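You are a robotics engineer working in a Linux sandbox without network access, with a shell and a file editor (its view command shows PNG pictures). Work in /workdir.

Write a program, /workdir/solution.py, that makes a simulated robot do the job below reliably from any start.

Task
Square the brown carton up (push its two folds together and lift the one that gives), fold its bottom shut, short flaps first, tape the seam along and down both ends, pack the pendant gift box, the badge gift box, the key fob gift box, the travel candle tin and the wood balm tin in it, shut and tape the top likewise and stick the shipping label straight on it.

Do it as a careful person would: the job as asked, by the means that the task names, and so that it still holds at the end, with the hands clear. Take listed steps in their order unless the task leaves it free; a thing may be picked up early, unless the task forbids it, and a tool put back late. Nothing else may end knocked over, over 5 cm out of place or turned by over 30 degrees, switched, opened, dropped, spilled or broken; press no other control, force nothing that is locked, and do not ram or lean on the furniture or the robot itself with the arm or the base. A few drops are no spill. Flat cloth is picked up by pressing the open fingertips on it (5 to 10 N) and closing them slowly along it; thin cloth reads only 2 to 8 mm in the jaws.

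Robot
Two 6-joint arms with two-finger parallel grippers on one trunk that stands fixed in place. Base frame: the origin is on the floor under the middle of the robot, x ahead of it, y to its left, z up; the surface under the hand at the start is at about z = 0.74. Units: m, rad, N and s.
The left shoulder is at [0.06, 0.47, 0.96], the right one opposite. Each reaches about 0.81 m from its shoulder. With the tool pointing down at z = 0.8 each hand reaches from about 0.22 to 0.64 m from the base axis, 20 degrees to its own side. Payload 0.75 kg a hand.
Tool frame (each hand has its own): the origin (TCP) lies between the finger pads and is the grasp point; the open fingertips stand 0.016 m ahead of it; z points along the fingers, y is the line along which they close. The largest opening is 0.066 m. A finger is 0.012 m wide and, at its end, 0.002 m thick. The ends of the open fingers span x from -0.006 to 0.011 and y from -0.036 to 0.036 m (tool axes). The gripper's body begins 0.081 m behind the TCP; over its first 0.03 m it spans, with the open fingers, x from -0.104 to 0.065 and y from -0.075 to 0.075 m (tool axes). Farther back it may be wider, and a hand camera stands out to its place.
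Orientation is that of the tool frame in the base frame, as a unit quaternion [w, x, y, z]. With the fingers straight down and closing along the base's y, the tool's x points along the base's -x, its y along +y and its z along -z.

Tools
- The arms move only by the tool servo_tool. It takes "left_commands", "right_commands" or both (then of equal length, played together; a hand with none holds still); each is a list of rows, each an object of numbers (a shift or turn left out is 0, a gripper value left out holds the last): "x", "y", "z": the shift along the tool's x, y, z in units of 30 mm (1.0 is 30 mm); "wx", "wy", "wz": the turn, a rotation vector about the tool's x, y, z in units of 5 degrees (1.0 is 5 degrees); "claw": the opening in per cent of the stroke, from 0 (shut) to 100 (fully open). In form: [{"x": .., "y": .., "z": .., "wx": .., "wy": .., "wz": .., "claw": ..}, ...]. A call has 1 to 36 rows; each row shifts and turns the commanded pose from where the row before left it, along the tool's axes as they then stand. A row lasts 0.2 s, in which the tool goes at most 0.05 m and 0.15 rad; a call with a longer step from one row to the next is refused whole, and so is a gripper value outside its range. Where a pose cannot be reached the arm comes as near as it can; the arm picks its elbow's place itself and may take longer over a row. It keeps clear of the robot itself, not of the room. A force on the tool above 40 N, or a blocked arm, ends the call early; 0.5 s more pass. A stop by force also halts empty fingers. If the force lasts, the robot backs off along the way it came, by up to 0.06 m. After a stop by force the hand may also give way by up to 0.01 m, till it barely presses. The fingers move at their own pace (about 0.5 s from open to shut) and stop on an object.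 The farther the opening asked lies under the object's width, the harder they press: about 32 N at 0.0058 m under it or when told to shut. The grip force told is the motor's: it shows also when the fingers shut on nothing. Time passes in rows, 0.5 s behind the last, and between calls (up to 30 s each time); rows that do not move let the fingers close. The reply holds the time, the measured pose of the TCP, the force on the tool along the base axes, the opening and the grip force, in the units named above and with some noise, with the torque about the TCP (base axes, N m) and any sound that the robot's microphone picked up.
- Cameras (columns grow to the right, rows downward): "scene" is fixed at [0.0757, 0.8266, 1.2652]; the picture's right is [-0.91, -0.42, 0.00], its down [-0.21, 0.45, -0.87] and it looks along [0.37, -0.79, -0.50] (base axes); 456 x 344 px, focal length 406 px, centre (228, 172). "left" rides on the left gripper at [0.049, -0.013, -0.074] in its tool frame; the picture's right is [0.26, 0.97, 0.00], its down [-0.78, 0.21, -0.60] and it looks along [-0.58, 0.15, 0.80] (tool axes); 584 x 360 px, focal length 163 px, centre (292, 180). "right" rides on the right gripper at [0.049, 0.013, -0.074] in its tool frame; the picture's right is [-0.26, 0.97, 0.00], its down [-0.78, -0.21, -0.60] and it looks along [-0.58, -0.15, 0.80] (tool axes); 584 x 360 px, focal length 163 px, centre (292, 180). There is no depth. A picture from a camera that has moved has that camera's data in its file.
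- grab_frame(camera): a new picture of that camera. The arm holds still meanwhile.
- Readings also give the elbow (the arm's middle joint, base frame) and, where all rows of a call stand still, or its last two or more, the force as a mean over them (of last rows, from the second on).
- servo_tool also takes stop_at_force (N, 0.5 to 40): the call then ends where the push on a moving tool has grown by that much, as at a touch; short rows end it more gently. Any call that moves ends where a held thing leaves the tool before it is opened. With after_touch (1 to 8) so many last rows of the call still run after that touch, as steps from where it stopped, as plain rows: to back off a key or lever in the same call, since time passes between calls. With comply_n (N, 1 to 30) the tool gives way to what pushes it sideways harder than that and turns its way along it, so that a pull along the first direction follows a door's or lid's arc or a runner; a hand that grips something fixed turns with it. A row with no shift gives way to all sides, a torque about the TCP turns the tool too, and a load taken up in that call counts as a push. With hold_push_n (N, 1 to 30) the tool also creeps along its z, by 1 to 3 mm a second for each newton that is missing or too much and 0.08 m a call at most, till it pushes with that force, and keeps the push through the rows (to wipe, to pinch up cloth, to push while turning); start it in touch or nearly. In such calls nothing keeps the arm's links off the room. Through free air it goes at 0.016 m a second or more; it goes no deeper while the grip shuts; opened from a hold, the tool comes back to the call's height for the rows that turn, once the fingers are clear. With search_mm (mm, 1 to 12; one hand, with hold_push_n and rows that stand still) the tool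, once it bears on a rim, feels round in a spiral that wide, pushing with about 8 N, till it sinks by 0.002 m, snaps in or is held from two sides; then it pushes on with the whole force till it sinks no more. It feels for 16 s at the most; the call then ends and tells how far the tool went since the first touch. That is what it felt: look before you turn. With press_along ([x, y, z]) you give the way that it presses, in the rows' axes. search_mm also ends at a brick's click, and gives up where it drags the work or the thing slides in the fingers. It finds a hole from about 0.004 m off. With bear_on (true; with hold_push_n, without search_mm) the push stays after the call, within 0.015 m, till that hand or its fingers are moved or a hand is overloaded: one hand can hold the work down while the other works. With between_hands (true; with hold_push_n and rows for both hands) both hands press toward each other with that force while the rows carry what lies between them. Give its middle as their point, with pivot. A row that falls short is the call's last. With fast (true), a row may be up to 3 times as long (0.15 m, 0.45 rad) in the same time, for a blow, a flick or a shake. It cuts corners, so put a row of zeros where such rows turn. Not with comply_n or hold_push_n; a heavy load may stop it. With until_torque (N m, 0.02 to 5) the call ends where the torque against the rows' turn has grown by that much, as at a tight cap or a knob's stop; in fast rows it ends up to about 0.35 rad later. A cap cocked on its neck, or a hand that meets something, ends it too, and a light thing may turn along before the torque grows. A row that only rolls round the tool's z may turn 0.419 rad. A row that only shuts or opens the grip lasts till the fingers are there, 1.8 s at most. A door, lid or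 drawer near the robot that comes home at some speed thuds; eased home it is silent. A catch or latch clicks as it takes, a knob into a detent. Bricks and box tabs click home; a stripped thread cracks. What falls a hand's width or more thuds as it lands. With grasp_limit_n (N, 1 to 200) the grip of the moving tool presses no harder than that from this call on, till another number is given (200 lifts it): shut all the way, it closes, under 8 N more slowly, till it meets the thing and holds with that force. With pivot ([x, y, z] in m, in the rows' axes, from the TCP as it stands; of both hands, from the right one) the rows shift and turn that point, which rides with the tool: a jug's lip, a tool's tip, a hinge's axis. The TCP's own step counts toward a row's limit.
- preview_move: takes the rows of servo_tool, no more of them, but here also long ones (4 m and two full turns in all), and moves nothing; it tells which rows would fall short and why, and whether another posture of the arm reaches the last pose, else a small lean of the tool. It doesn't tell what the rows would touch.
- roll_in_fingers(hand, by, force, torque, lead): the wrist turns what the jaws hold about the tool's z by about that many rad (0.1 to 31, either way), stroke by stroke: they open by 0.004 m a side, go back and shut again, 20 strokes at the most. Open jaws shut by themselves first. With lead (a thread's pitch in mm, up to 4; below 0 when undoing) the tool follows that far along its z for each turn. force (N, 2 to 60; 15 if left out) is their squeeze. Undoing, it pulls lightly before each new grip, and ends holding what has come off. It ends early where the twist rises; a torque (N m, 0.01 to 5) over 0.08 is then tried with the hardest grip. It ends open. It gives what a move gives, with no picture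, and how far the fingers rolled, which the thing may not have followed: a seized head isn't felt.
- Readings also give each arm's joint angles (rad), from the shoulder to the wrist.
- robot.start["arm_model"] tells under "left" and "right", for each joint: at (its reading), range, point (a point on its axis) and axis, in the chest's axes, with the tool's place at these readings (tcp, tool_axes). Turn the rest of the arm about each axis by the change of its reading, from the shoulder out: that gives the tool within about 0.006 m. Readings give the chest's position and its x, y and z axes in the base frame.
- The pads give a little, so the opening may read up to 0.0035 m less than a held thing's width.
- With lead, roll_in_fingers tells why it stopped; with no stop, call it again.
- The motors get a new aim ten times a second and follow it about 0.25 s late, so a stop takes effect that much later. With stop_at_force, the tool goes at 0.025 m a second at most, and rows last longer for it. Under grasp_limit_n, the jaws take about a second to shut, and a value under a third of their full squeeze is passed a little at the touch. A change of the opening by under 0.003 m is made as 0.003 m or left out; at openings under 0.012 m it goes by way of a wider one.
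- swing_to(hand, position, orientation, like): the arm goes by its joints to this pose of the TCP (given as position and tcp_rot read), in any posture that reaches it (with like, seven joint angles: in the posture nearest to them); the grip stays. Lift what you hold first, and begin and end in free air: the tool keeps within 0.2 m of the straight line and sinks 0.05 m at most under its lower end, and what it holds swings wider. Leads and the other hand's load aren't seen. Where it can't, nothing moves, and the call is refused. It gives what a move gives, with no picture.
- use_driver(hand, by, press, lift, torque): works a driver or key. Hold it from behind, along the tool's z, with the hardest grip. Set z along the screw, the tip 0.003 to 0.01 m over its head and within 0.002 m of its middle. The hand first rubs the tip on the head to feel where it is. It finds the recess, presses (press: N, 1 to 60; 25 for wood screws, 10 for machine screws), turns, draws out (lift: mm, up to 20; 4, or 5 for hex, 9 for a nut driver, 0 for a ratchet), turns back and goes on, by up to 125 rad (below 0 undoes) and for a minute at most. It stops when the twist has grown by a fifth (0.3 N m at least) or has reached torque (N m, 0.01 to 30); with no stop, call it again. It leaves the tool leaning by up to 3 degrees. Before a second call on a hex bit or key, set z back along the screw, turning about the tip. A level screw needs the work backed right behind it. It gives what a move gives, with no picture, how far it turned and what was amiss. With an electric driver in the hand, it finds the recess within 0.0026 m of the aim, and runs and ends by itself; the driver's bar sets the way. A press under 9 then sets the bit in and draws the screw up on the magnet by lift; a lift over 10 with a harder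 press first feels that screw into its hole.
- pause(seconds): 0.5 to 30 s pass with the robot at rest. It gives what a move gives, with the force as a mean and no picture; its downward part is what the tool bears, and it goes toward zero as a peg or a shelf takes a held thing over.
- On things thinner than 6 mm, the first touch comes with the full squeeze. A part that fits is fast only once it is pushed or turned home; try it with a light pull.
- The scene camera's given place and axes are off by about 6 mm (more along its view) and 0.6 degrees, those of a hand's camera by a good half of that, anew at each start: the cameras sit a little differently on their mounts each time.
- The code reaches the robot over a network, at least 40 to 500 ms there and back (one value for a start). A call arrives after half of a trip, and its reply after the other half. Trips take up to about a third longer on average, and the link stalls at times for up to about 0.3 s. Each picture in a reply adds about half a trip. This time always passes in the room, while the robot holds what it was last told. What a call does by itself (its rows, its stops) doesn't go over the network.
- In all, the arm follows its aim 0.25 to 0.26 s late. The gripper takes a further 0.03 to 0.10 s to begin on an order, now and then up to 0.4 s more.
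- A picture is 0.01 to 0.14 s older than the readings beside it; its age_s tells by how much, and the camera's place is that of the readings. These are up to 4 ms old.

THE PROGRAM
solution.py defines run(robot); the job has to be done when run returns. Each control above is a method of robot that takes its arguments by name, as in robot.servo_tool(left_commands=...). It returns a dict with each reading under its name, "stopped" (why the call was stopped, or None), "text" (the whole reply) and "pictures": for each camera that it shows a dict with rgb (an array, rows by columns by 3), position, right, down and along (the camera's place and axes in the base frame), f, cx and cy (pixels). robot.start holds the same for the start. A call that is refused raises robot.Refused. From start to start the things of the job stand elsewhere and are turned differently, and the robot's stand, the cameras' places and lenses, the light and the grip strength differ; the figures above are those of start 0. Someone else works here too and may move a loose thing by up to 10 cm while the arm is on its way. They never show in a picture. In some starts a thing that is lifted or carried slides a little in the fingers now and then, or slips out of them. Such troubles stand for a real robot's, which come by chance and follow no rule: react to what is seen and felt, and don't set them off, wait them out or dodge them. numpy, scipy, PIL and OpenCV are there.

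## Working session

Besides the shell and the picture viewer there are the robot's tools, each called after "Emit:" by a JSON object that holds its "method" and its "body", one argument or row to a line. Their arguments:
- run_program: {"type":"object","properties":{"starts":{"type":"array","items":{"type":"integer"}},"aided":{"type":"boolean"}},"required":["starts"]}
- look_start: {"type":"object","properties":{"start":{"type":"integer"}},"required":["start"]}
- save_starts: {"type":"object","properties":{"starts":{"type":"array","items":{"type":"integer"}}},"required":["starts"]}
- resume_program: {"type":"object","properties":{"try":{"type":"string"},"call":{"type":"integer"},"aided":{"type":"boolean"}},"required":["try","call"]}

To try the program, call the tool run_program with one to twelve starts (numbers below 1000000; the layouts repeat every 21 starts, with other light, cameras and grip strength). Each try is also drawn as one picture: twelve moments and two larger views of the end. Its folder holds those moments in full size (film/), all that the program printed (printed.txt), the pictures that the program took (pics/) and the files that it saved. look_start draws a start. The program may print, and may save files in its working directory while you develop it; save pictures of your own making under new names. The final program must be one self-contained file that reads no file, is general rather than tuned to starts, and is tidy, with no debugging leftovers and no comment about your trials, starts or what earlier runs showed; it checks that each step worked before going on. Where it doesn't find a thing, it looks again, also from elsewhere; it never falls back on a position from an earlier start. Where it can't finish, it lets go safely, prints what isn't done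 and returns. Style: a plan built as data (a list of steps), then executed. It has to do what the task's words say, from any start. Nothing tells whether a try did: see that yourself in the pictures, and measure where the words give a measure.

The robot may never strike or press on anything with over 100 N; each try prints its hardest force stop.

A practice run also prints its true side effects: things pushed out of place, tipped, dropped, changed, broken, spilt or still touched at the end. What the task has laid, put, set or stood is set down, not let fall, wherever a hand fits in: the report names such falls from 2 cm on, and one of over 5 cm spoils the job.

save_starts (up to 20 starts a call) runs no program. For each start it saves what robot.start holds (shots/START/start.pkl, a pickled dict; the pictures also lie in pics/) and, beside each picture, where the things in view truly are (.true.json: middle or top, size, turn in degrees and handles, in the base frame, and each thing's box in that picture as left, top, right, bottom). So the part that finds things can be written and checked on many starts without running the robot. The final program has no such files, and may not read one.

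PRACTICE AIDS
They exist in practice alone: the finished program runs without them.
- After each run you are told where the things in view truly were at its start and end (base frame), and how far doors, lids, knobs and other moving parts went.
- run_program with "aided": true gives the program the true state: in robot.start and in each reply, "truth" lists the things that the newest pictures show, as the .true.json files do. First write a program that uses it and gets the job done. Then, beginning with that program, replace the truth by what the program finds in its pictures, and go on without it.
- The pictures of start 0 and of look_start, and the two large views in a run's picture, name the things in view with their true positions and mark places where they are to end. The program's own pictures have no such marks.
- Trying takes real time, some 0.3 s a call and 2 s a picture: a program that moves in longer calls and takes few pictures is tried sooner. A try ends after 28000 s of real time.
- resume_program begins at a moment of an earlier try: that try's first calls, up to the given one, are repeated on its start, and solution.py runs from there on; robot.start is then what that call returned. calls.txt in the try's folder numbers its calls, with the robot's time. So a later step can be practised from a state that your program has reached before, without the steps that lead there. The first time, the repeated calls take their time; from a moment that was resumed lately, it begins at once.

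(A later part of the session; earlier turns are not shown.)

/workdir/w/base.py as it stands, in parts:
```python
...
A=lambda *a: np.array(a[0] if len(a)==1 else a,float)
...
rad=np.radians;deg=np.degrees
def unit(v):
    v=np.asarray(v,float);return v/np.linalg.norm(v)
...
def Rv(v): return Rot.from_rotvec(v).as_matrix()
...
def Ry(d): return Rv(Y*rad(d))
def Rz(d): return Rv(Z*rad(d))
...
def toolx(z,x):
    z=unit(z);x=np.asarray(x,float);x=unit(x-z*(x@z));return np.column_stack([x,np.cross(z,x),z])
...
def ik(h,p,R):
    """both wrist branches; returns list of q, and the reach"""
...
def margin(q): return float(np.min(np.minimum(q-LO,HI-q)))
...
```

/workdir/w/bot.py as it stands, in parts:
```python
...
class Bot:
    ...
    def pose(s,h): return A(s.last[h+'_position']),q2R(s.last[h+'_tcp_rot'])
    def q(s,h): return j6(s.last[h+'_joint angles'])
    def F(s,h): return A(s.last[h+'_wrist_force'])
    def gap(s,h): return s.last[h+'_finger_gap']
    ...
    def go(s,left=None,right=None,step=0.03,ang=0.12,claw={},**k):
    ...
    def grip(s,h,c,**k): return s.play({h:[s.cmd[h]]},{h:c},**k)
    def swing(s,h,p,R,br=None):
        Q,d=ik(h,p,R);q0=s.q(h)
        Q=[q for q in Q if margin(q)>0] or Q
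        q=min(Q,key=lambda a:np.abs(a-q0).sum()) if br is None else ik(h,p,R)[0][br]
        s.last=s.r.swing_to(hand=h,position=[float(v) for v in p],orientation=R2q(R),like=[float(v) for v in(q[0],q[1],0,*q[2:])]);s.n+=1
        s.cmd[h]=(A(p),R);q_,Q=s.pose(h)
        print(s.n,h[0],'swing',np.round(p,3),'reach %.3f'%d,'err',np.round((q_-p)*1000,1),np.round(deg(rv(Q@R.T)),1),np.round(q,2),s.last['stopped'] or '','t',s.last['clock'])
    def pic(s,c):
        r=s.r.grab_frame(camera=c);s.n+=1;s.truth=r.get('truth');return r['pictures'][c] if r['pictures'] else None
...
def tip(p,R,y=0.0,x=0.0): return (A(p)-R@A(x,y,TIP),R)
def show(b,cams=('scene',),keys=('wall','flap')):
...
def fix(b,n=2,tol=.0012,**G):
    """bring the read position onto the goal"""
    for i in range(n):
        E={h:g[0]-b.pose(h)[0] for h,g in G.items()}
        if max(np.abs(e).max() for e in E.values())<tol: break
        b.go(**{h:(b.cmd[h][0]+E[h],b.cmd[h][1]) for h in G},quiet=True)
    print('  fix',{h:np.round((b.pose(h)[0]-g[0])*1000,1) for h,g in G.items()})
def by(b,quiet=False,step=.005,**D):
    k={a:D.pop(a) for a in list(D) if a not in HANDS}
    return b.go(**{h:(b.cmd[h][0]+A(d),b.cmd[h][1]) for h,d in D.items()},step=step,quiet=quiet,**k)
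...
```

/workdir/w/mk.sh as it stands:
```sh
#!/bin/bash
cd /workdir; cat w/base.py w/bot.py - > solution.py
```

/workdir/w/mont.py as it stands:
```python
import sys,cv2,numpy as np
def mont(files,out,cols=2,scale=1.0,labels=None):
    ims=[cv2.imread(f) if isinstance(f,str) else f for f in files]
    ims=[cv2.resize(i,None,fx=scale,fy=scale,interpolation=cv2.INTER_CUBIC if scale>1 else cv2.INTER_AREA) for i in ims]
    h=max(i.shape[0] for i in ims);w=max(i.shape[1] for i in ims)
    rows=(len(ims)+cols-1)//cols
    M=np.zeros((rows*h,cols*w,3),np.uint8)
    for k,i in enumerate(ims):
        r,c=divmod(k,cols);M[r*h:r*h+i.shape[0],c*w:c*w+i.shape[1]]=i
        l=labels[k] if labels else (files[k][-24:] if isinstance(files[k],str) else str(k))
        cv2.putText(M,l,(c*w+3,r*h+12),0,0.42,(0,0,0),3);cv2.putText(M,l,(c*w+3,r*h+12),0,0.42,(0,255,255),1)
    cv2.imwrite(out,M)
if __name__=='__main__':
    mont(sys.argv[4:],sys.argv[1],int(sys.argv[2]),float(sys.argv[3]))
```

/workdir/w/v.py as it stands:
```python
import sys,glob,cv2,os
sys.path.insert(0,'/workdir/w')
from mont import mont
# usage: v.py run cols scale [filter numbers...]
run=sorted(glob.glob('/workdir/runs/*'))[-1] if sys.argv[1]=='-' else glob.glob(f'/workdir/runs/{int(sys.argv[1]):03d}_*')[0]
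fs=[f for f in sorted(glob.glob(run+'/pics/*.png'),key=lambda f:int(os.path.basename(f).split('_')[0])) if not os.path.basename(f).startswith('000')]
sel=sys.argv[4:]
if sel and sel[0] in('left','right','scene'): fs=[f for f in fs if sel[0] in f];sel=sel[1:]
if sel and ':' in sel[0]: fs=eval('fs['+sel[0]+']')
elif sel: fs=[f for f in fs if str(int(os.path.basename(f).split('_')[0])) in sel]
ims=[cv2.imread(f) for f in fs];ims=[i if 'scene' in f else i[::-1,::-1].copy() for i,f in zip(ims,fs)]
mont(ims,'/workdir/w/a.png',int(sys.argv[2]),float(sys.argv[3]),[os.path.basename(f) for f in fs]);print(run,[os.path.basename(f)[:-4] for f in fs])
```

View /workdir/w/a.png

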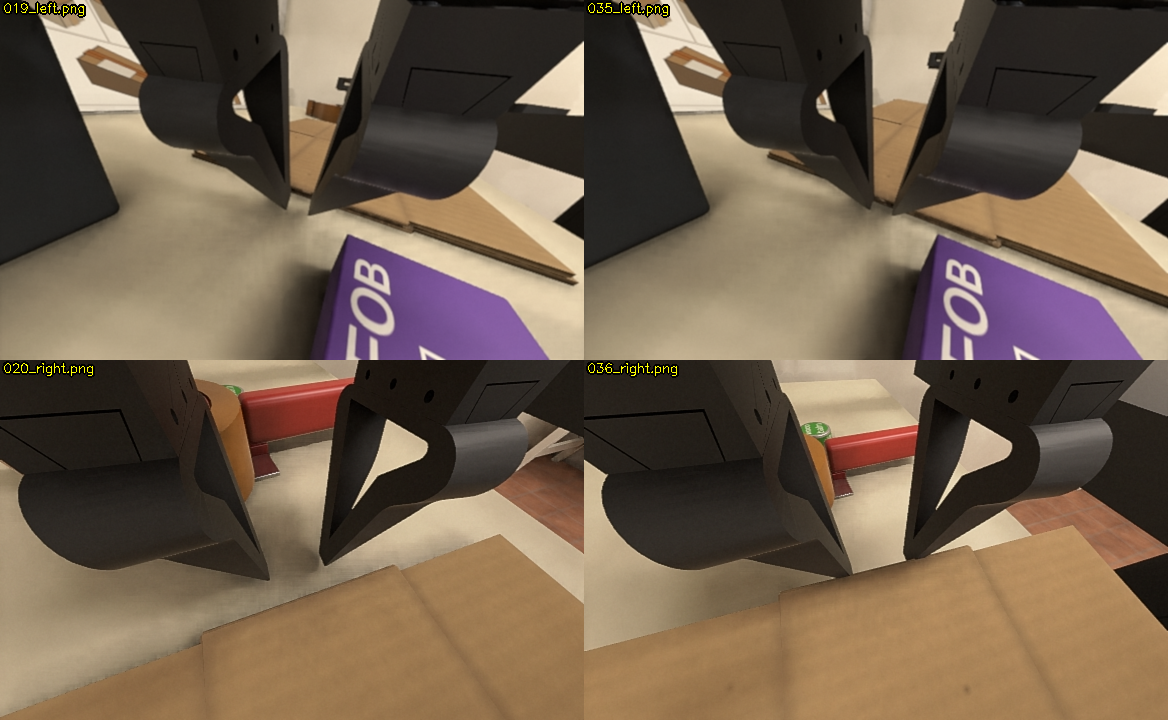

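```bash
cd /workdir; python3 - <<'E'
import cv2,sys
sys.path.insert(0,'w')
from mont import mont
fs=['runs/004_start4/pics/%s_right.png'%n for n in('002','004','007','009')]+['runs/005_start4/pics/%s_right.png'%n for n in('003','006','010','015','020')]
mont([cv2.imread(f)[::-1,::-1].copy() for f in fs],'w/a.png',3,0.9,[f[5:8]+f[-14:] for f in fs])
E
```

```text
(no output)
```

View /workdir/w/a.png

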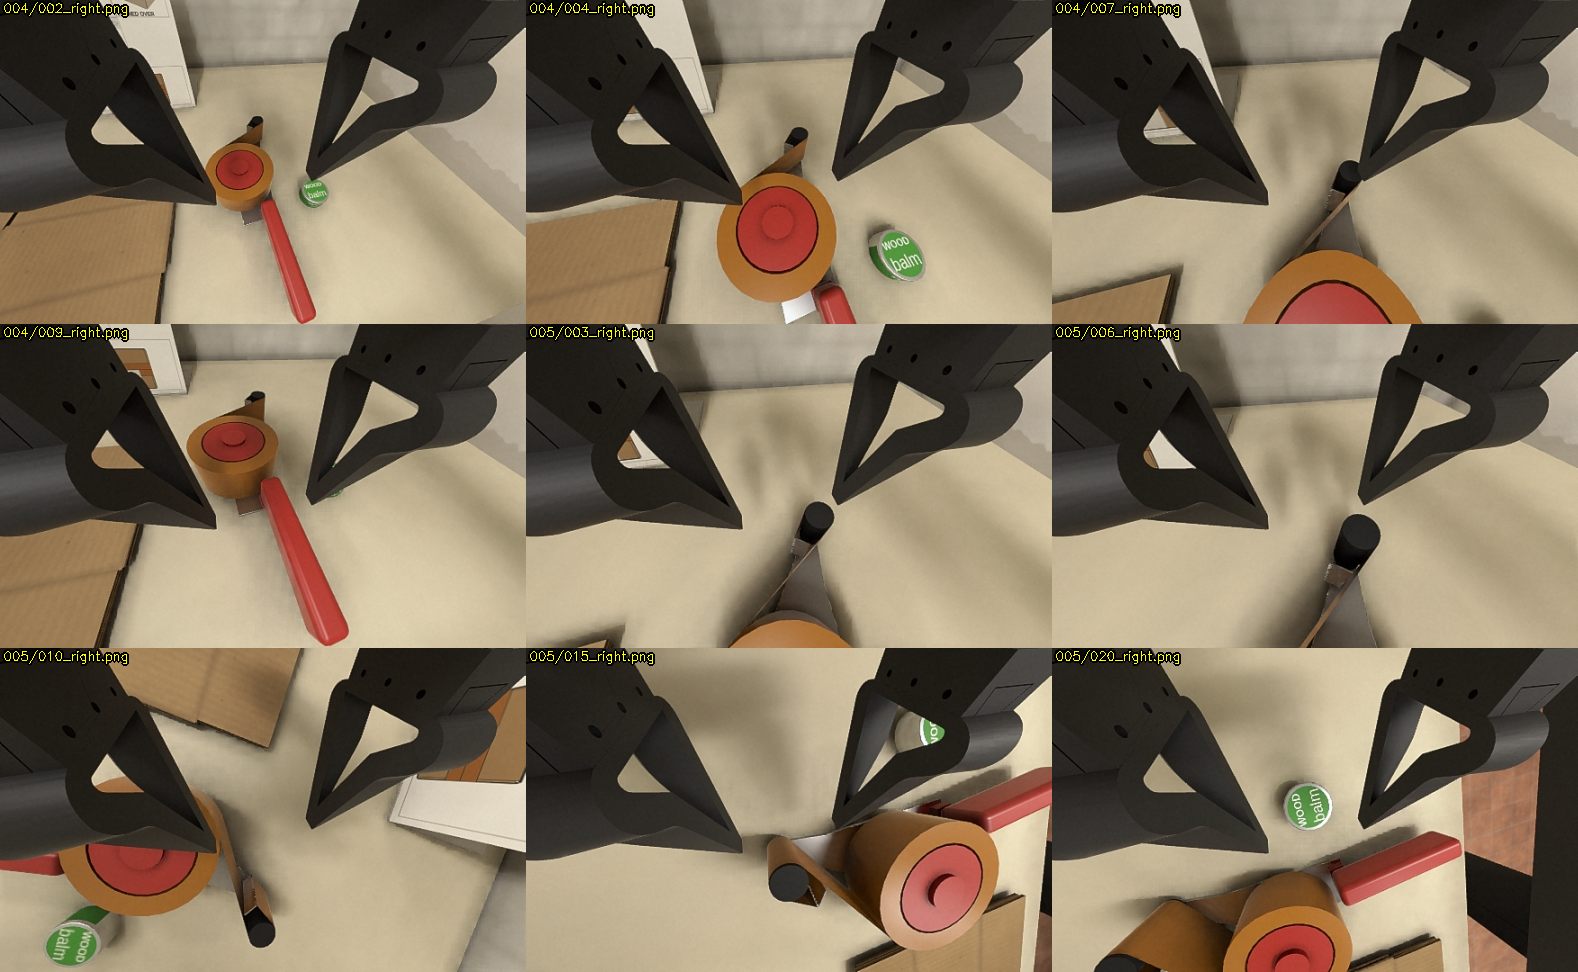

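```bash
cd /workdir; cat >> w/bot.py <<'E'
ROLLER=A(.230,-.041,0)
def gunR(u,w): u=unit(u);w=unit(w-u*(w@u));return np.column_stack([u,np.cross(w,u),w])
G2T=np.diag([-1.,1,-1])
def guntool(roller,G,ug=.035,wg=-.008):
    """TCP pose for the roller's middle at `roller` with gun axes G"""
    return (A(roller)+G@(A(ug,0,wg)-ROLLER),G@G2T)
def extra(b,*skip):
    known=('gift box',' tin','label feeder','carton')
    for n,t in b.T.items():
        if not any(k in n for k in known): print('      ',{k:v for k,v in t.items() if k not in('box','foot_top_z')})
E
w/mk.sh <<'E'
def run(robot):
    b=Bot(robot)
    G=Rz(5);H=A(.357,-.308,.769);g=guntool(H+G@ROLLER,G)
    b.go(right=(g[0]+Z*.1,g[1]),claw={'right':80},quiet=True)
    b.go(right=(g[0]+Z*.03,g[1]),quiet=True);fix(b,right=(g[0]+Z*.03,g[1]));show(b,('right',),('gun',))
    by(b,right=[0,0,-.03]);print(b.pose('right')[0]-g[0])
    b.grip('right',0);print(b.last['right_grip_force']);show(b,('right',),('gun',))
    by(b,right=[0,0,.08],step=.01);show(b,('right','scene'),('gun',))
    by(b,right=[0,0,.14],step=.02);show(b,('right',),('gun',))
    V=gunR(-Z,-Y)
    g=guntool(A(.50,-.10,.83),V);b.go(right=g);show(b,('right','scene'),('gun',));extra(b)
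    print(b.q('right'))
    RL=toolx([0,-.8,-.6],-Z)
    b.go(left=tip(A(.42,.06,.85),RL),claw={'left':100},quiet=True);show(b,('left',),('gun',))
E
```

```text
(no output)
```

Emit:
{"method": "run_program", "body": {
  "starts": [16],
  "aided": true
}}

```text
start 16: the program ran to its end; ended at 21 s after 18 calls; force stops 0; side effects: none; picture: runs/018_start16/film.png
truly, at the start (base frame, m): pendant gift box middle [0.31, 0.295, 0.753], turned -86.0 degrees; brown carton inside top [0.38, 0.105, 0.818], turned -90.0 degrees; badge gift box middle [0.315, 0.39, 0.756], turned -96.0 degrees; key fob gift box middle [0.395, 0.3, 0.751], turned -93.0 degrees; travel candle tin middle [0.405, 0.4, 0.759], turned -90.0 degrees; wood balm tin middle [0.435, -0.39, 0.752], turned -90.0 degrees; shipping label middle [0.54, 0.34, 0.815], turned -90.0 degrees; brown carton back bottom flap middle [0.336, -0.045, 0.751], turned to 0.0 degrees (shut 90.0, open 0.0); brown carton right bottom flap middle [0.34, -0.08, 0.744], turned to -0.0 degrees (shut 90.0, open 0.0); brown carton back wall middle [0.425, -0.045, 0.751], turned to 178.0 degrees (shut 90.0, open 0.0); brown carton front bottom flap middle [0.336, 0.105, 0.742], turned to 0.0 degrees (shut 90.0, open 0.0); brown carton left bottom flap middle [0.34, 0.14, 0.748], turned to 0.0 degrees (shut 90.0, open 0.0); brown carton right wall middle [0.425, -0.08, 0.744], turned to 2.0 degrees (shut 90.0, open 0.0); brown carton left wall middle [0.425, 0.14, 0.748], turned to 2.0 degrees (shut 90.0, open 0.0); label feeder middle [0.566, 0.34, 0.777], turned -90.0 degrees; brown carton back top flap middle [0.514, -0.045, 0.751], turned to 0.0 degrees (shut 90.0, open 0.0)
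truly, at the end (base frame, m): pendant gift box middle [0.31, 0.295, 0.753], turned -86.0 degrees; brown carton inside top [0.38, 0.105, 0.818], turned -90.0 degrees; badge gift box middle [0.315, 0.39, 0.756], turned -96.0 degrees; key fob gift box middle [0.395, 0.3, 0.751], turned -93.0 degrees; travel candle tin middle [0.405, 0.4, 0.759], turned -90.0 degrees; shipping label middle [0.54, 0.34, 0.815], turned -90.0 degrees; brown carton left wall middle [0.425, 0.14, 0.748], turned to 2.0 degrees (shut 90.0, open 0.0); brown carton front top flap middle [0.514, 0.105, 0.742], turned to 0.0 degrees (shut 90.0, open 0.0); brown carton left top flap middle [0.51, 0.14, 0.748], turned to 0.0 degrees (shut 90.0, open 0.0); brown carton front bottom flap middle [0.336, 0.105, 0.742], turned to 0.0 degrees (shut 90.0, open 0.0); brown carton left bottom flap middle [0.34, 0.14, 0.748], turned to 0.0 degrees (shut 90.0, open 0.0); brown carton back wall middle [0.425, -0.045, 0.751], turned to 178.0 degrees (shut 90.0, open 0.0); brown carton back top flap middle [0.514, -0.045, 0.751], turned to 0.0 degrees (shut 90.0, open 0.0); brown carton back bottom flap middle [0.336, -0.045, 0.751], turned to 0.0 degrees (shut 90.0, open 0.0); brown carton right wall middle [0.425, -0.08, 0.744], turned to 2.0 degrees (shut 90.0, open 0.0); brown carton right top flap middle [0.51, -0.08, 0.744], turned to -0.0 degrees (shut 90.0, open 0.0)
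truly, parts that move: brown carton back bottom flap turns from 90 (shut) to 0 (open) degrees: 0 at the start, 0 to 0 on the way, 0 at the end; brown carton right bottom flap turns from 90 (shut) to 0 (open) degrees: -0 at the start, -0 to -0 on the way, -0 at the end; brown carton back wall turns from 90 (shut) to 0 (open) degrees: 178 at the start, 178 to 178 on the way, 178 at the end; brown carton front bottom flap turns from 90 (shut) to 0 (open) degrees: 0 at the start, 0 to 0 on the way, 0 at the end; brown carton left bottom flap turns from 90 (shut) to 0 (open) degrees: 0 at the start, 0 to 0 on the way, 0 at the end; brown carton right wall turns from 90 (shut) to 0 (open) degrees: 2 at the start, 2 to 2 on the way, 2 at the end; brown carton left wall turns from 90 (shut) to 0 (open) degrees: 2 at the start, 2 to 2 on the way, 2 at the end; brown carton back top flap turns from 90 (shut) to 0 (open) degrees: 0 at the start, 0 to 0 on the way, 0 at the end
  fix {'right': array([-1. ,  1.2, -1.3])}
   >> 5 gun [0.449, -0.283, 0.769] yaw 5.0 tilt 0 h [[0.357, -0.308, 0.769]]; riwa 2; ribo -0; rito -0; bawa 178; babo 0; bato 0; lebo 0
6 r goal [ 0.39  -0.309  0.755] err [1.7 5.2 4.9] [ 0.8 -0.1  0. ] F [1.3 1.  2.5] gap 0.0531  t 7.7
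[-0.00016681  0.00104955 -0.0008    ]
7 r goal [ 0.39  -0.309  0.755] err [1.8 5.3 4.4] [ 1.  -0.1  0.5] F [1.7 0.9 5.3] gap 0.022  t 9.2
29.0
   >> 8 gun [0.449, -0.281, 0.769] yaw 4.0 tilt 0 h [[0.357, -0.305, 0.769]]; riwa 2; ribo -0; bawa 178; babo 0; bato 0; lebo 0; lewa 2
9 r goal [ 0.39  -0.309  0.835] err [ -7.4   0.1 -10.5] [0.3 1.8 0.6] F [ 0.3 -0.6 -5.8] gap 0.0296  t 11.5
   >> 11 gun [0.429, -0.306, 0.771] yaw 0.0 tilt 2 h [[0.335, -0.322, 0.767]]; riwa 2; ribo -0; bawa 178; babo 0; bato 0; lebo 0; lewa 2; rito -0
12 r goal [ 0.39  -0.309  0.975] err [  -5.7    1.  -143.2] [0.4 1.4 0.3] F [0.1 0.6 0.4] gap 0.0 stopped in row 1 (right hand): the held thing left the tool; the commanded pose is now the measured one t 12.8
   >> 13 gun [0.426, -0.306, 0.769] yaw -1.0 tilt 0 h [[0.333, -0.322, 0.769]]; riwa 2; ribo -0; rito -0; bawa 178; babo 0; bato 0; lebo 0
14 r goal [ 0.541 -0.092  1.025] err [-1.6 -1.3  1.7] [-0.3 -0.5  0.4] F [ 1.9 -0.1  1.9] gap 0.0  t 17.2
   >> 16 bato 0; rito -0; bawa 178; riwa 2; babo 0; ribo -0; gun [0.426, -0.306, 0.769] yaw -1.0 tilt 0 h [[0.333, -0.322, 0.769]]; lebo 0; leto 0
       {'name': 'shipping label', 'centre': [0.54, 0.34, 0.815], 'size': [0.076, 0.114, 0.0], 'yaw': -90.0, 'tilt': 0}
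       {'name': 'red tape gun', 'centre': [0.426, -0.306, 0.769], 'size': [0.307, 0.125, 0.058], 'yaw': -1.0, 'tilt': 0, 'handles': [[0.333, -0.322, 0.769]]}
[0.353 0.7   1.293 1.714 1.255 1.115]
   >> 18 lewa 2; frto 0; leto 0; frbo 0; lebo 0; bawa 178; bato 0; babo 0; riwa 2; rito -0
```

```bash
cd /workdir; python3 w/v.py - 3 0.9 :5
```

```text
/workdir/runs/018_start16 ['006_right', '009_right', '012_right', '013_scene', '015_right']
```

View /workdir/w/a.png

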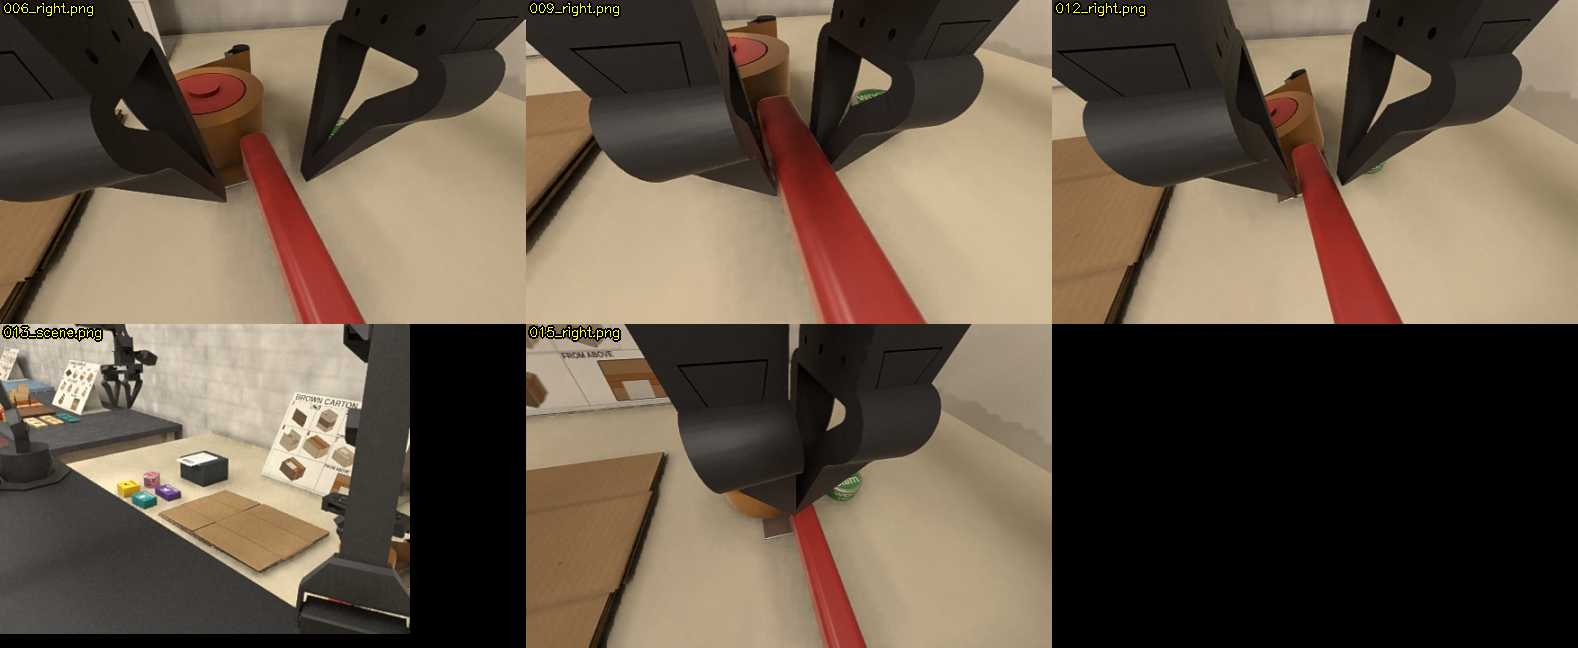

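```bash
cd /workdir; cat >> w/bot.py <<'E'
def gun(b,c='right'):
    b.pic(c);t=[t for t in b.truth if 'gun' in t['name']]
    if t: t=t[0];print('   gun',b.n,t['centre'],'yaw',t['yaw'],'tilt',t['tilt'],'h',t['handles'][0],'tcp',np.round(b.pose('right')[0],3),'gap',b.gap('right'),b.last['right_grip_force'],'F',b.F('right'),b.last['right_ft_torque'],b.last['stopped'] or '');return t
E
w/mk.sh <<'E'
def run(robot):
    b=Bot(robot)
    G=Rz(5);H=A(.357,-.308,.769);g=guntool(H+G@ROLLER,G,ug=.042,wg=-.008)
    b.go(right=(g[0]+Z*.1,g[1]),claw={'right':80},quiet=True)
    b.go(right=(g[0]+Z*.03,g[1]),quiet=True);fix(b,right=(g[0]+Z*.03,g[1]))
    by(b,right=[0,0,-.03],quiet=True)
    b.grip('right',0,quiet=True);gun(b)
    for i in range(6):
        by(b,right=[0,0,.015],step=.005,quiet=True);gun(b)
        if b.gap('right')<.01: return
    robot.pause(seconds=3);gun(b)
E
```

```text
(no output)
```

Emit:
{"method": "run_program", "body": {
  "starts": [14],
  "aided": true
}}

```text
start 14: the program ran to its end; ended at 29 s after 21 calls; force stops 0; side effects: order gun was pushed out of place; order gun is still touched; picture: runs/019_start14/film.png
truly, at the start (base frame, m): brown carton middle [0.425, 0.105, 0.742], turned -90.0 degrees; pendant gift box middle [0.31, 0.295, 0.753], turned -86.0 degrees; brown carton inside top [0.38, 0.105, 0.818], turned -90.0 degrees; badge gift box middle [0.315, 0.39, 0.756], turned -96.0 degrees; key fob gift box middle [0.395, 0.3, 0.751], turned -93.0 degrees; travel candle tin middle [0.405, 0.4, 0.759], turned -90.0 degrees; wood balm tin middle [0.435, -0.39, 0.752], turned -90.0 degrees; shipping label middle [0.54, 0.34, 0.815], turned -90.0 degrees; brown carton back bottom flap middle [0.336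, -0.045, 0.751], turned to 0.0 degrees (shut 90.0, open 0.0); brown carton right bottom flap middle [0.34, -0.08, 0.744], turned to -0.0 degrees (shut 90.0, open 0.0); brown carton front bottom flap middle [0.336, 0.105, 0.742], turned to 0.0 degrees (shut 90.0, open 0.0); brown carton back wall middle [0.425, -0.045, 0.751], turned to 178.0 degrees (shut 90.0, open 0.0); brown carton left bottom flap middle [0.34, 0.14, 0.748], turned to 0.0 degrees (shut 90.0, open 0.0); brown carton left wall middle [0.425, 0.14, 0.748], turned to 2.0 degrees (shut 90.0, open 0.0); brown carton back top flap middle [0.514, -0.045, 0.751], turned to 0.0 degrees (shut 90.0, open 0.0); label feeder middle [0.566, 0.34, 0.777], turned -90.0 degrees
truly, at the end (base frame, m): brown carton middle [0.425, 0.105, 0.742], turned -90.0 degrees; pendant gift box middle [0.31, 0.295, 0.753], turned -86.0 degrees; brown carton inside top [0.38, 0.105, 0.818], turned -90.0 degrees; badge gift box middle [0.315, 0.39, 0.756], turned -96.0 degrees; key fob gift box middle [0.395, 0.3, 0.751], turned -93.0 degrees; travel candle tin middle [0.405, 0.4, 0.759], turned -90.0 degrees; wood balm tin middle [0.435, -0.39, 0.752], turned -90.0 degrees; shipping label middle [0.54, 0.34, 0.815], turned -90.0 degrees; red tape gun middle [0.439, -0.28, 0.822], turned 10.0 degrees; brown carton right wall middle [0.425, -0.08, 0.744], turned to 2.0 degrees (shut 90.0, open 0.0); brown carton right bottom flap middle [0.34, -0.08, 0.744], turned to -0.0 degrees (shut 90.0, open 0.0); brown carton back wall middle [0.425, -0.045, 0.751], turned to 178.0 degrees (shut 90.0, open 0.0); brown carton back bottom flap middle [0.336, -0.045, 0.751], turned to 0.0 degrees (shut 90.0, open 0.0); brown carton back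 top flap middle [0.514, -0.045, 0.751], turned to 0.0 degrees (shut 90.0, open 0.0); label feeder middle [0.566, 0.34, 0.777], turned -90.0 degrees; brown carton left bottom flap middle [0.34, 0.14, 0.748], turned to 0.0 degrees (shut 90.0, open 0.0)
truly, parts that move: brown carton back bottom flap turns from 90 (shut) to 0 (open) degrees: 0 at the start, 0 to 0 on the way, 0 at the end; brown carton right bottom flap turns from 90 (shut) to 0 (open) degrees: -0 at the start, -0 to -0 on the way, -0 at the end; brown carton front bottom flap turns from 90 (shut) to 0 (open) degrees: 0 at the start, 0 to 0 on the way, 0 at the end; brown carton back wall turns from 90 (shut) to 0 (open) degrees: 178 at the start, 178 to 178 on the way, 178 at the end; brown carton left bottom flap turns from 90 (shut) to 0 (open) degrees: 0 at the start, 0 to 0 on the way, 0 at the end; brown carton left wall turns from 90 (shut) to 0 (open) degrees: 2 at the start, 2 to 2 on the way, 2 at the end; brown carton back top flap turns from 90 (shut) to 0 (open) degrees: 0 at the start, 0 to 0 on the way, 0 at the end; brown carton right wall turns from 90 (shut) to 0 (open) degrees: 2 at the start, 2 to 2 on the way, 2 at the end
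  fix {'right': array([-0.1, -0.8, -1.1])}
   gun 7 [0.449, -0.281, 0.769] yaw 4.0 tilt 0 h [0.357, -0.305, 0.769] tcp [ 0.399 -0.305  0.761] gap 0.0232 21.0 F [ 0.6 -0.6  3.7] [-0.21, -0.04, -0.06] 
   gun 9 [0.445, -0.282, 0.771] yaw 6.0 tilt 2 h [0.354, -0.309, 0.774] tcp [ 0.396 -0.307  0.764] gap 0.0229 21.5 F [ 6.1  2.  -7.2] [-0.05, -0.27, -0.09] 
   gun 11 [0.444, -0.281, 0.78] yaw 7.0 tilt 8 h [0.354, -0.31, 0.792] tcp [ 0.395 -0.308  0.78 ] gap 0.0224 20.8 F [ 3.3  1.9 -7.5] [-0.06, -0.23, -0.07] 
   gun 13 [0.441, -0.28, 0.789] yaw 9.0 tilt 12 h [0.353, -0.312, 0.807] tcp [ 0.393 -0.31   0.792] gap 0.0221 21.1 F [ 2.   1.3 -7.6] [-0.04, -0.09, -0.04] 
   gun 15 [0.438, -0.28, 0.799] yaw 10.0 tilt 16 h [0.353, -0.313, 0.824] tcp [ 0.39  -0.31   0.806] gap 0.022 20.7 F [-1.   0.  -8.6] [-0.04, -0.03, -0.07] 
   gun 17 [0.438, -0.28, 0.81] yaw 10.0 tilt 20 h [0.355, -0.313, 0.842] tcp [ 0.39  -0.31   0.821] gap 0.0218 20.5 F [-0.3  0.6 -7.5] [-0.04, -0.03, -0.07] 
   gun 19 [0.438, -0.28, 0.821] yaw 10.0 tilt 25 h [0.358, -0.313, 0.86] tcp [ 0.391 -0.31   0.836] gap 0.0218 20.6 F [-0.5  0.4 -8.9] [-0.02, -0.09, -0.04] 
   gun 20 [0.439, -0.28, 0.822] yaw 10.0 tilt 25 h [0.359, -0.312, 0.862] tcp [ 0.391 -0.31   0.836] gap 0.0218 20.6 F [-0.5  0.4 -8.9] [-0.02, -0.09, -0.04]
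```

```bash
cd /workdir; cat > w/s1.py <<'E'
exec(open('/workdir/w/base.py').read())
ROLLER=A(.230,-.041,0)
def path(c,psi,beta,side,ug=.01):
    d=Rz(psi)@X;out=[]
    for s,z,t in[(-.125,.795,5),(-.125,.857,5),(-.06,.857,20),(0,.857,35),(.06,.857,45),(.125,.857,58),(.125,.79,62),(.125,.79,35)]:
        u=-Z*np.cos(rad(t))-d*np.sin(rad(t));v=-d*np.cos(rad(t))+Z*np.sin(rad(t));G=np.column_stack([u,v,np.cross(u,v)])
        p=A(c[0],c[1],z)+d*s+G@(A(ug,0,0)-ROLLER)
        zt=G@A(np.cos(rad(beta)),0,-np.sin(rad(beta)));xt=side*G@A(np.sin(rad(beta)),0,np.cos(rad(beta)))
        out.append((p,toolx(zt,xt)))
    return out
def score(h,P):
    best=(-9,0,0)
    for br in(0,1):
        Q=[ik(h,p,R) for p,R in P];q=[a[0][br] for a in Q]
        jump=max(np.abs(a-b).max() for a,b in zip(q,q[1:]))
        m=min(margin(a) for a in q);r=max(a[1] for a in Q)
        sc=min(m,(0.598-r)*8,1.6-jump)
        if sc>best[0]: best=(sc,m,r,br,jump)
    return best
if __name__=='__main__':
  for beta in(0,25,-25):
    print('beta',beta)
    for cy in(.05,0,-.05,-.1,-.15):
        res=[]
        for cx in(.34,.38,.42,.46):
            for psi in range(-180,180,15):
                for side in(1,-1):
                    res.append((score('right',path((cx,cy),psi,beta,side)),cx,psi,side))
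        res.sort(key=lambda r:-r[0][0])
        print(' cy',cy,[(round(r[0][0],2),r[1],r[2],r[3]) for r in res[:5]])
E
python3 w/s1.py 2>&1 | sed 's/np.float64//g'
```

```text
beta 0
 cy 0.05 [((-0.89), 0.34, 165, 1), ((-0.89), 0.34, 165, -1), ((-0.94), 0.34, -45, 1), ((-0.94), 0.34, -45, -1), ((-1.03), 0.38, -45, 1)]
 cy 0 [((-0.6), 0.34, -45, 1), ((-0.6), 0.34, -45, -1), ((-0.62), 0.34, 165, 1), ((-0.62), 0.34, 165, -1), ((-0.7), 0.38, -45, 1)]
 cy -0.05 [((-0.27), 0.34, -45, -1), ((-0.37), 0.34, 165, 1), ((-0.37), 0.34, 165, -1), (-0.4, 0.34, -45, 1), ((-0.47), 0.34, -60, 1)]
 cy -0.1 [((-0.14), 0.34, 165, 1), ((-0.15), 0.34, -60, -1), ((-0.21), 0.38, 150, 1), ((-0.22), 0.34, -45, -1), (-0.23, 0.34, -60, 1)]
 cy -0.15 [((0.16), 0.34, -60, -1), ((0.07), 0.34, 165, 1), (0.03, 0.34, 150, 1), ((0.03), 0.38, -60, -1), ((0.03), 0.38, 150, 1)]
beta 25
 cy 0.05 [((-0.29), 0.34, 165, 1), ((-0.49), 0.38, 165, 1), ((-0.57), 0.34, -180, 1), ((-0.69), 0.46, 150, 1), ((-0.7), 0.42, 165, 1)]
 cy 0 [((-0.04), 0.34, 165, 1), ((-0.25), 0.38, 165, 1), ((-0.32), 0.34, -180, 1), ((-0.33), 0.42, 150, 1), ((-0.37), 0.38, 150, 1)]
 cy -0.05 [((0.18), 0.34, 165, 1), ((0.02), 0.42, 150, 1), ((0.01), 0.38, 150, 1), ((-0.04), 0.38, 165, 1), ((-0.05), 0.34, 150, 1)]
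 cy -0.1 [((0.39), 0.38, 150, 1), ((0.38), 0.34, 165, 1), ((0.32), 0.34, 150, 1), ((0.19), 0.42, 150, 1), ((0.15), 0.38, 165, 1)]
 cy -0.15 [(0.57, 0.38, 150, 1), ((0.55), 0.34, 165, 1), (0.5, 0.34, 150, 1), ((0.34), 0.42, 150, 1), ((0.31), 0.38, 165, 1)]
beta -25
 cy 0.05 [((-0.35), 0.34, -45, -1), ((-0.42), 0.38, -45, -1), ((-0.52), 0.42, -45, -1), ((-0.63), 0.34, -30, -1), ((-0.64), 0.34, -60, -1)]
 cy 0 [((-0.01), 0.34, -45, -1), ((-0.09), 0.38, -45, -1), ((-0.29), 0.34, -60, -1), ((-0.32), 0.42, -45, -1), ((-0.37), 0.38, -60, -1)]
 cy -0.05 [((0.32), 0.34, -45, -1), ((0.04), 0.34, -60, -1), ((0.04), 0.38, -45, -1), ((-0.04), 0.38, -60, -1), ((-0.15), 0.42, -60, -1)]
 cy -0.1 [((0.37), 0.34, -60, -1), ((0.36), 0.34, -45, -1), ((0.28), 0.38, -60, -1), ((0.16), 0.42, -60, -1), ((0.1), 0.34, -75, -1)]
 cy -0.15 [(0.6, 0.34, -60, -1), (0.57, 0.38, -60, -1), (0.44, 0.42, -60, -1), ((0.42), 0.34, -75, -1), ((0.34), 0.34, -45, -1)]
```

```bash
cd /workdir; cat >> w/bot.py <<'E'
def gunpose(t,hint):
    """gun axes and handle middle from the truth, given rough axes"""
    from scipy.optimize import least_squares
    c,h=A(t['centre']),A(t['handles'][0])
    def res(w):
        G=Rv(w)@hint
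        return np.r_[(G@A(.0938,.0169,0)-(c-h))*1000,deg(np.arccos(np.clip(G[2,2],-1,1)))-t['tilt'],w*2]
    G=Rv(least_squares(res,np.zeros(3)).x)@hint
    return h,G
def lookat(h,cam,target,x):
    """tool pose whose camera stands at cam and has target in its free view"""
    R=toolx(A(target)-A(cam),x);return (A(cam)-R@A(.049,.013 if h=='right' else -.013,-.074),R)
E
w/mk.sh <<'E'
def run(robot):
    b=Bot(robot)
    G=Rz(5);H=A(.357,-.308,.769);R=G@np.diag([1.,-1,-1]);p=H+G@A(.012,0,-.006)
    b.swing('right',p+Z*.12,R)
    b.go(right=(p+Z*.03,R),claw={'right':80},quiet=True);fix(b,right=(p+Z*.03,R))
    by(b,right=[0,0,-.03],quiet=True)
    b.grip('right',0,quiet=True);gun(b)
    c=b.cmd['right'][0];N=H+G@A(.24,0,-.029);arm=c-N
    for a in(20,40,60):
        b.go(right=[(N+Rv(G[:,1]*rad(x))@arm+Z*.008+G@A(-.0008*x,0,0),R) for x in np.arange(a-15,a+1,5)],quiet=True);gun(b)
    by(b,right=[0,0,.1],step=.02,quiet=True);gun(b)
    b.go(left=lookat('left',A(.40,.03,.9),A(.50,-.3,.92),-Z),quiet=True);gun(b,'left')
    p=b.cmd['right'][0]
    for a in(15,30,0):
        b.go(right=(p,Rv(G[:,1]*rad(a))@R),quiet=True);t=gun(b)
    gun(b,'left')
E
```

```text
(no output)
```

Emit:
{"method": "run_program", "body": {
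  "starts": [14],
  "aided": true
}}

```text
start 14: the program ran to its end; ended at 32 s after 22 calls; force stops 0; side effects: order gun is still touched; picture: runs/020_start14/film.png
truly, at the start (base frame, m): brown carton middle [0.425, 0.105, 0.742], turned -90.0 degrees; pendant gift box middle [0.31, 0.295, 0.753], turned -86.0 degrees; brown carton inside top [0.38, 0.105, 0.818], turned -90.0 degrees; badge gift box middle [0.315, 0.39, 0.756], turned -96.0 degrees; key fob gift box middle [0.395, 0.3, 0.751], turned -93.0 degrees; travel candle tin middle [0.405, 0.4, 0.759], turned -90.0 degrees; wood balm tin middle [0.435, -0.39, 0.752], turned -90.0 degrees; shipping label middle [0.54, 0.34, 0.815], turned -90.0 degrees; brown carton back bottom flap middle [0.336, -0.045, 0.751], turned to 0.0 degrees (shut 90.0, open 0.0); brown carton right bottom flap middle [0.34, -0.08, 0.744], turned to -0.0 degrees (shut 90.0, open 0.0); brown carton front bottom flap middle [0.336, 0.105, 0.742], turned to 0.0 degrees (shut 90.0, open 0.0); brown carton back wall middle [0.425, -0.045, 0.751], turned to 178.0 degrees (shut 90.0, open 0.0); brown carton left bottom flap middle [0.34, 0.14, 0.748], turned to 0.0 degrees (shut 90.0, open 0.0); brown carton left wall middle [0.425, 0.14, 0.748], turned to 2.0 degrees (shut 90.0, open 0.0); brown carton back top flap middle [0.514, -0.045, 0.751], turned to 0.0 degrees (shut 90.0, open 0.0); label feeder middle [0.566, 0.34, 0.777], turned -90.0 degrees
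truly, at the end (base frame, m): pendant gift box middle [0.31, 0.295, 0.753], turned -86.0 degrees; brown carton inside top [0.38, 0.105, 0.818], turned -90.0 degrees; badge gift box middle [0.315, 0.39, 0.756], turned -96.0 degrees; key fob gift box middle [0.395, 0.3, 0.751], turned -93.0 degrees; travel candle tin middle [0.405, 0.4, 0.759], turned -90.0 degrees; wood balm tin middle [0.435, -0.39, 0.752], turned -90.0 degrees; shipping label middle [0.54, 0.34, 0.815], turned -90.0 degrees; red tape gun middle [0.519, -0.272, 0.982], turned 8.0 degrees; brown carton back wall middle [0.425, -0.045, 0.751], turned to 178.0 degrees (shut 90.0, open 0.0); brown carton back top flap middle [0.514, -0.045, 0.751], turned to 0.0 degrees (shut 90.0, open 0.0); brown carton back bottom flap middle [0.336, -0.045, 0.751], turned to 0.0 degrees (shut 90.0, open 0.0); brown carton right bottom flap middle [0.34, -0.08, 0.744], turned to -0.0 degrees (shut 90.0, open 0.0); brown carton front top flap middle [0.514, 0.105, 0.742], turned to 0.0 degrees (shut 90.0, open 0.0); brown carton left wall middle [0.425, 0.14, 0.748], turned to 2.0 degrees (shut 90.0, open 0.0); brown carton front bottom flap middle [0.336, 0.105, 0.742], turned to 0.0 degrees (shut 90.0, open 0.0); brown carton left top flap middle [0.51, 0.14, 0.748], turned to 0.0 degrees (shut 90.0, open 0.0)
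truly, parts that move: brown carton back bottom flap turns from 90 (shut) to 0 (open) degrees: 0 at the start, 0 to 0 on the way, 0 at the end; brown carton right bottom flap turns from 90 (shut) to 0 (open) degrees: -0 at the start, -0 to -0 on the way, -0 at the end; brown carton front bottom flap turns from 90 (shut) to 0 (open) degrees: 0 at the start, 0 to 0 on the way, 0 at the end; brown carton back wall turns from 90 (shut) to 0 (open) degrees: 178 at the start, 178 to 178 on the way, 178 at the end; brown carton left bottom flap turns from 90 (shut) to 0 (open) degrees: 0 at the start, 0 to 0 on the way, 0 at the end; brown carton left wall turns from 90 (shut) to 0 (open) degrees: 2 at the start, 2 to 2 on the way, 2 at the end; brown carton back top flap turns from 90 (shut) to 0 (open) degrees: 0 at the start, 0 to 0 on the way, 0 at the end; brown carton right wall turns from 90 (shut) to 0 (open) degrees: 2 at the start, 2 to 2 on the way, 2 at the end
1 r swing [ 0.369 -0.307  0.883] reach 0.370 err [-2.5 -0.  -8. ] [-0.9  1.5 -0.1] [ 0.49  0.13  2.02  0.    0.98 -2.74]  t 3.8
  fix {'right': array([-0.3,  0.1,  0.6])}
   gun 5 [0.449, -0.281, 0.769] yaw 4.0 tilt 0 h [0.356, -0.305, 0.769] tcp [ 0.368 -0.307  0.761] gap 0.0233 21.3 F [1.2 0.8 7.2] [-0.21, 0.11, -0.02] 
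   gun 7 [0.444, -0.276, 0.811] yaw 10.0 tilt 22 h [0.361, -0.308, 0.845] tcp [ 0.367 -0.311  0.833] gap 0.0221 20.7 F [-1.  -0.5 -6.7] [-0.05, -0.03, -0.08] 
   gun 9 [0.467, -0.273, 0.852] yaw 10.0 tilt 39 h [0.4, -0.303, 0.912] tcp [ 0.398 -0.305  0.896] gap 0.0218 20.7 F [-0.2  0.1 -6.5] [0.03, -0.05, -0.01] 
   gun 11 [0.509, -0.272, 0.887] yaw 9.0 tilt 53 h [0.456, -0.298, 0.962] tcp [ 0.448 -0.301  0.946] gap 0.0217 21.0 F [-7.5 -2.7 -6.5] [-0.03, 0.18, -0.07] 
   gun 13 [0.513, -0.272, 0.973] yaw 8.0 tilt 54 h [0.462, -0.297, 1.049] tcp [ 0.454 -0.299  1.034] gap 0.0217 21.1 F [ 0.7 -0.5 -8.4] [0.01, 0.21, 0.03] 
   gun 15 [0.513, -0.272, 0.975] yaw 8.0 tilt 54 h [0.462, -0.297, 1.051] tcp [ 0.454 -0.299  1.036] gap 0.0217 21.0 F [ 2.5  0.3 -6.4] [-0.07, 0.2, -0.03] 
   gun 17 [0.497, -0.274, 0.972] yaw 9.0 tilt 67 h [0.465, -0.297, 1.059] tcp [ 0.454 -0.3    1.046] gap 0.0217 21.2 F [-8.9 -4.6 -9.2] [-0.1, 0.03, -0.06] 
  !! right row 1 reach 0.582 [ 0.36  0.59  0.77  0.14  2.2  -2.81]
  !! right row 2 reach 0.591 [ 0.35  0.68  0.64  0.18  2.32 -2.79]
   gun 19 [0.484, -0.276, 0.965] yaw 11.0 tilt 77 h [0.466, -0.297, 1.056] tcp [ 0.454 -0.3    1.047] gap 0.0217 20.8 F [-12.3  -4.6  -8.4] [-0.09, -0.05, -0.01] 
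   gun 21 [0.519, -0.272, 0.982] yaw 8.0 tilt 49 h [0.462, -0.298, 1.054] tcp [ 0.455 -0.3    1.038] gap 0.0217 21.2 F [10.2  4.3 -0.8] [-0.15, 0.51, -0.01] 
   gun 22 [0.519, -0.272, 0.982] yaw 8.0 tilt 49 h [0.462, -0.298, 1.054] tcp [ 0.455 -0.3    1.038] gap 0.0217 21.2 F [10.2  4.3 -0.8] [-0.15, 0.51, -0.01]
```

```bash
cd /workdir; cat >> w/bot.py <<'E'
def gunG(d,t):
    u=-Z*np.cos(rad(t))-d*np.sin(rad(t));v=-d*np.cos(rad(t))+Z*np.sin(rad(t));return np.column_stack([u,v,np.cross(u,v)])
class Held:
    """the gun's pose in the right tool frame"""
    def __init__(s,b,hint):
        s.b=b;s.Gt=hint;s.update()
    def update(s,c='right',keep=False):
        b=s.b;b.pic(c);T=[t for t in b.truth if 'gun' in t['name']]
        if not T: print('   no gun seen');return
        p,R=b.pose('right');h,G=gunpose(T[0],R@s.Gt);r=h+G@ROLLER
        Gt=R.T@G;rt=R.T@(r-p)
        print('   G',b.n,'roller',np.round(r,3),'u',np.round(G[:,0],2),'w',np.round(G[:,2],2),'in hand',np.round(rt*1000),'gap',b.gap('right'),'F',b.F('right'),b.last['right_ft_torque'],b.last['stopped'] or '')
        if not keep: s.Gt,s.rt=Gt,rt
        s.r=r
    def at(s,r,G): R=G@s.Gt.T;return (A(r)-R@s.rt,R)
def pickgun(b,ug=.045):
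    G=Rz(5);H=A(.357,-.308,.769);R=G@G2T;p=H+G@A(ug,0,-.008)
    b.go(right=(p+Z*.1,R),claw={'right':70},quiet=True)
    b.go(right=(p+Z*.03,R),quiet=True);fix(b,right=(p+Z*.03,R))
    by(b,right=[0,0,-.03],quiet=True)
    b.grip('right',0,quiet=True)
    c=b.cmd['right'][0];N=H+G@A(.24,0,-.029);arm=c-N
    b.go(right=[(N+Rv(G[:,1]*rad(x))@arm+Z*.008,R) for x in np.arange(3,40,3)],quiet=True)
    by(b,right=[0,0,.08],step=.015,quiet=True)
    return Held(b,G2T@Ry(30))
E
w/mk.sh <<'E'
def run(robot):
    b=Bot(robot)
    g=pickgun(b);d=-X
    b.go(right=g.at(A(.5,-.2,.86),gunG(d,30)),ang=.08,quiet=True);g.update();print(b.q('right'))
    RL=toolx([0,-.6,-.8],-Z)
    b.go(left=tip(A(.43,.06,.78),RL),right=g.at(A(.52,-.08,.79),gunG(d,30)),quiet=True)
    b.go(left=tip(A(.43,.06,.738),RL),quiet=True,step=.01);g.update();b.pic('left')
    for z in(.77,.762,.754,.746):
        b.go(right=g.at(A(.52,-.08,z),gunG(d,30)),quiet=True,step=.005);g.update(keep=True)
    for x in(.49,.44,.38):
        b.go(right=g.at(A(x,-.08,z),gunG(d,30)),quiet=True,step=.01);g.update(keep=True)
    b.pic('left')
    b.go(right=g.at(A(x,-.08,.81),gunG(d,30)),quiet=True,step=.01);g.update(keep=True)
    show(b,('left','scene'),());extra(b)
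E
```

```text
(no output)
```

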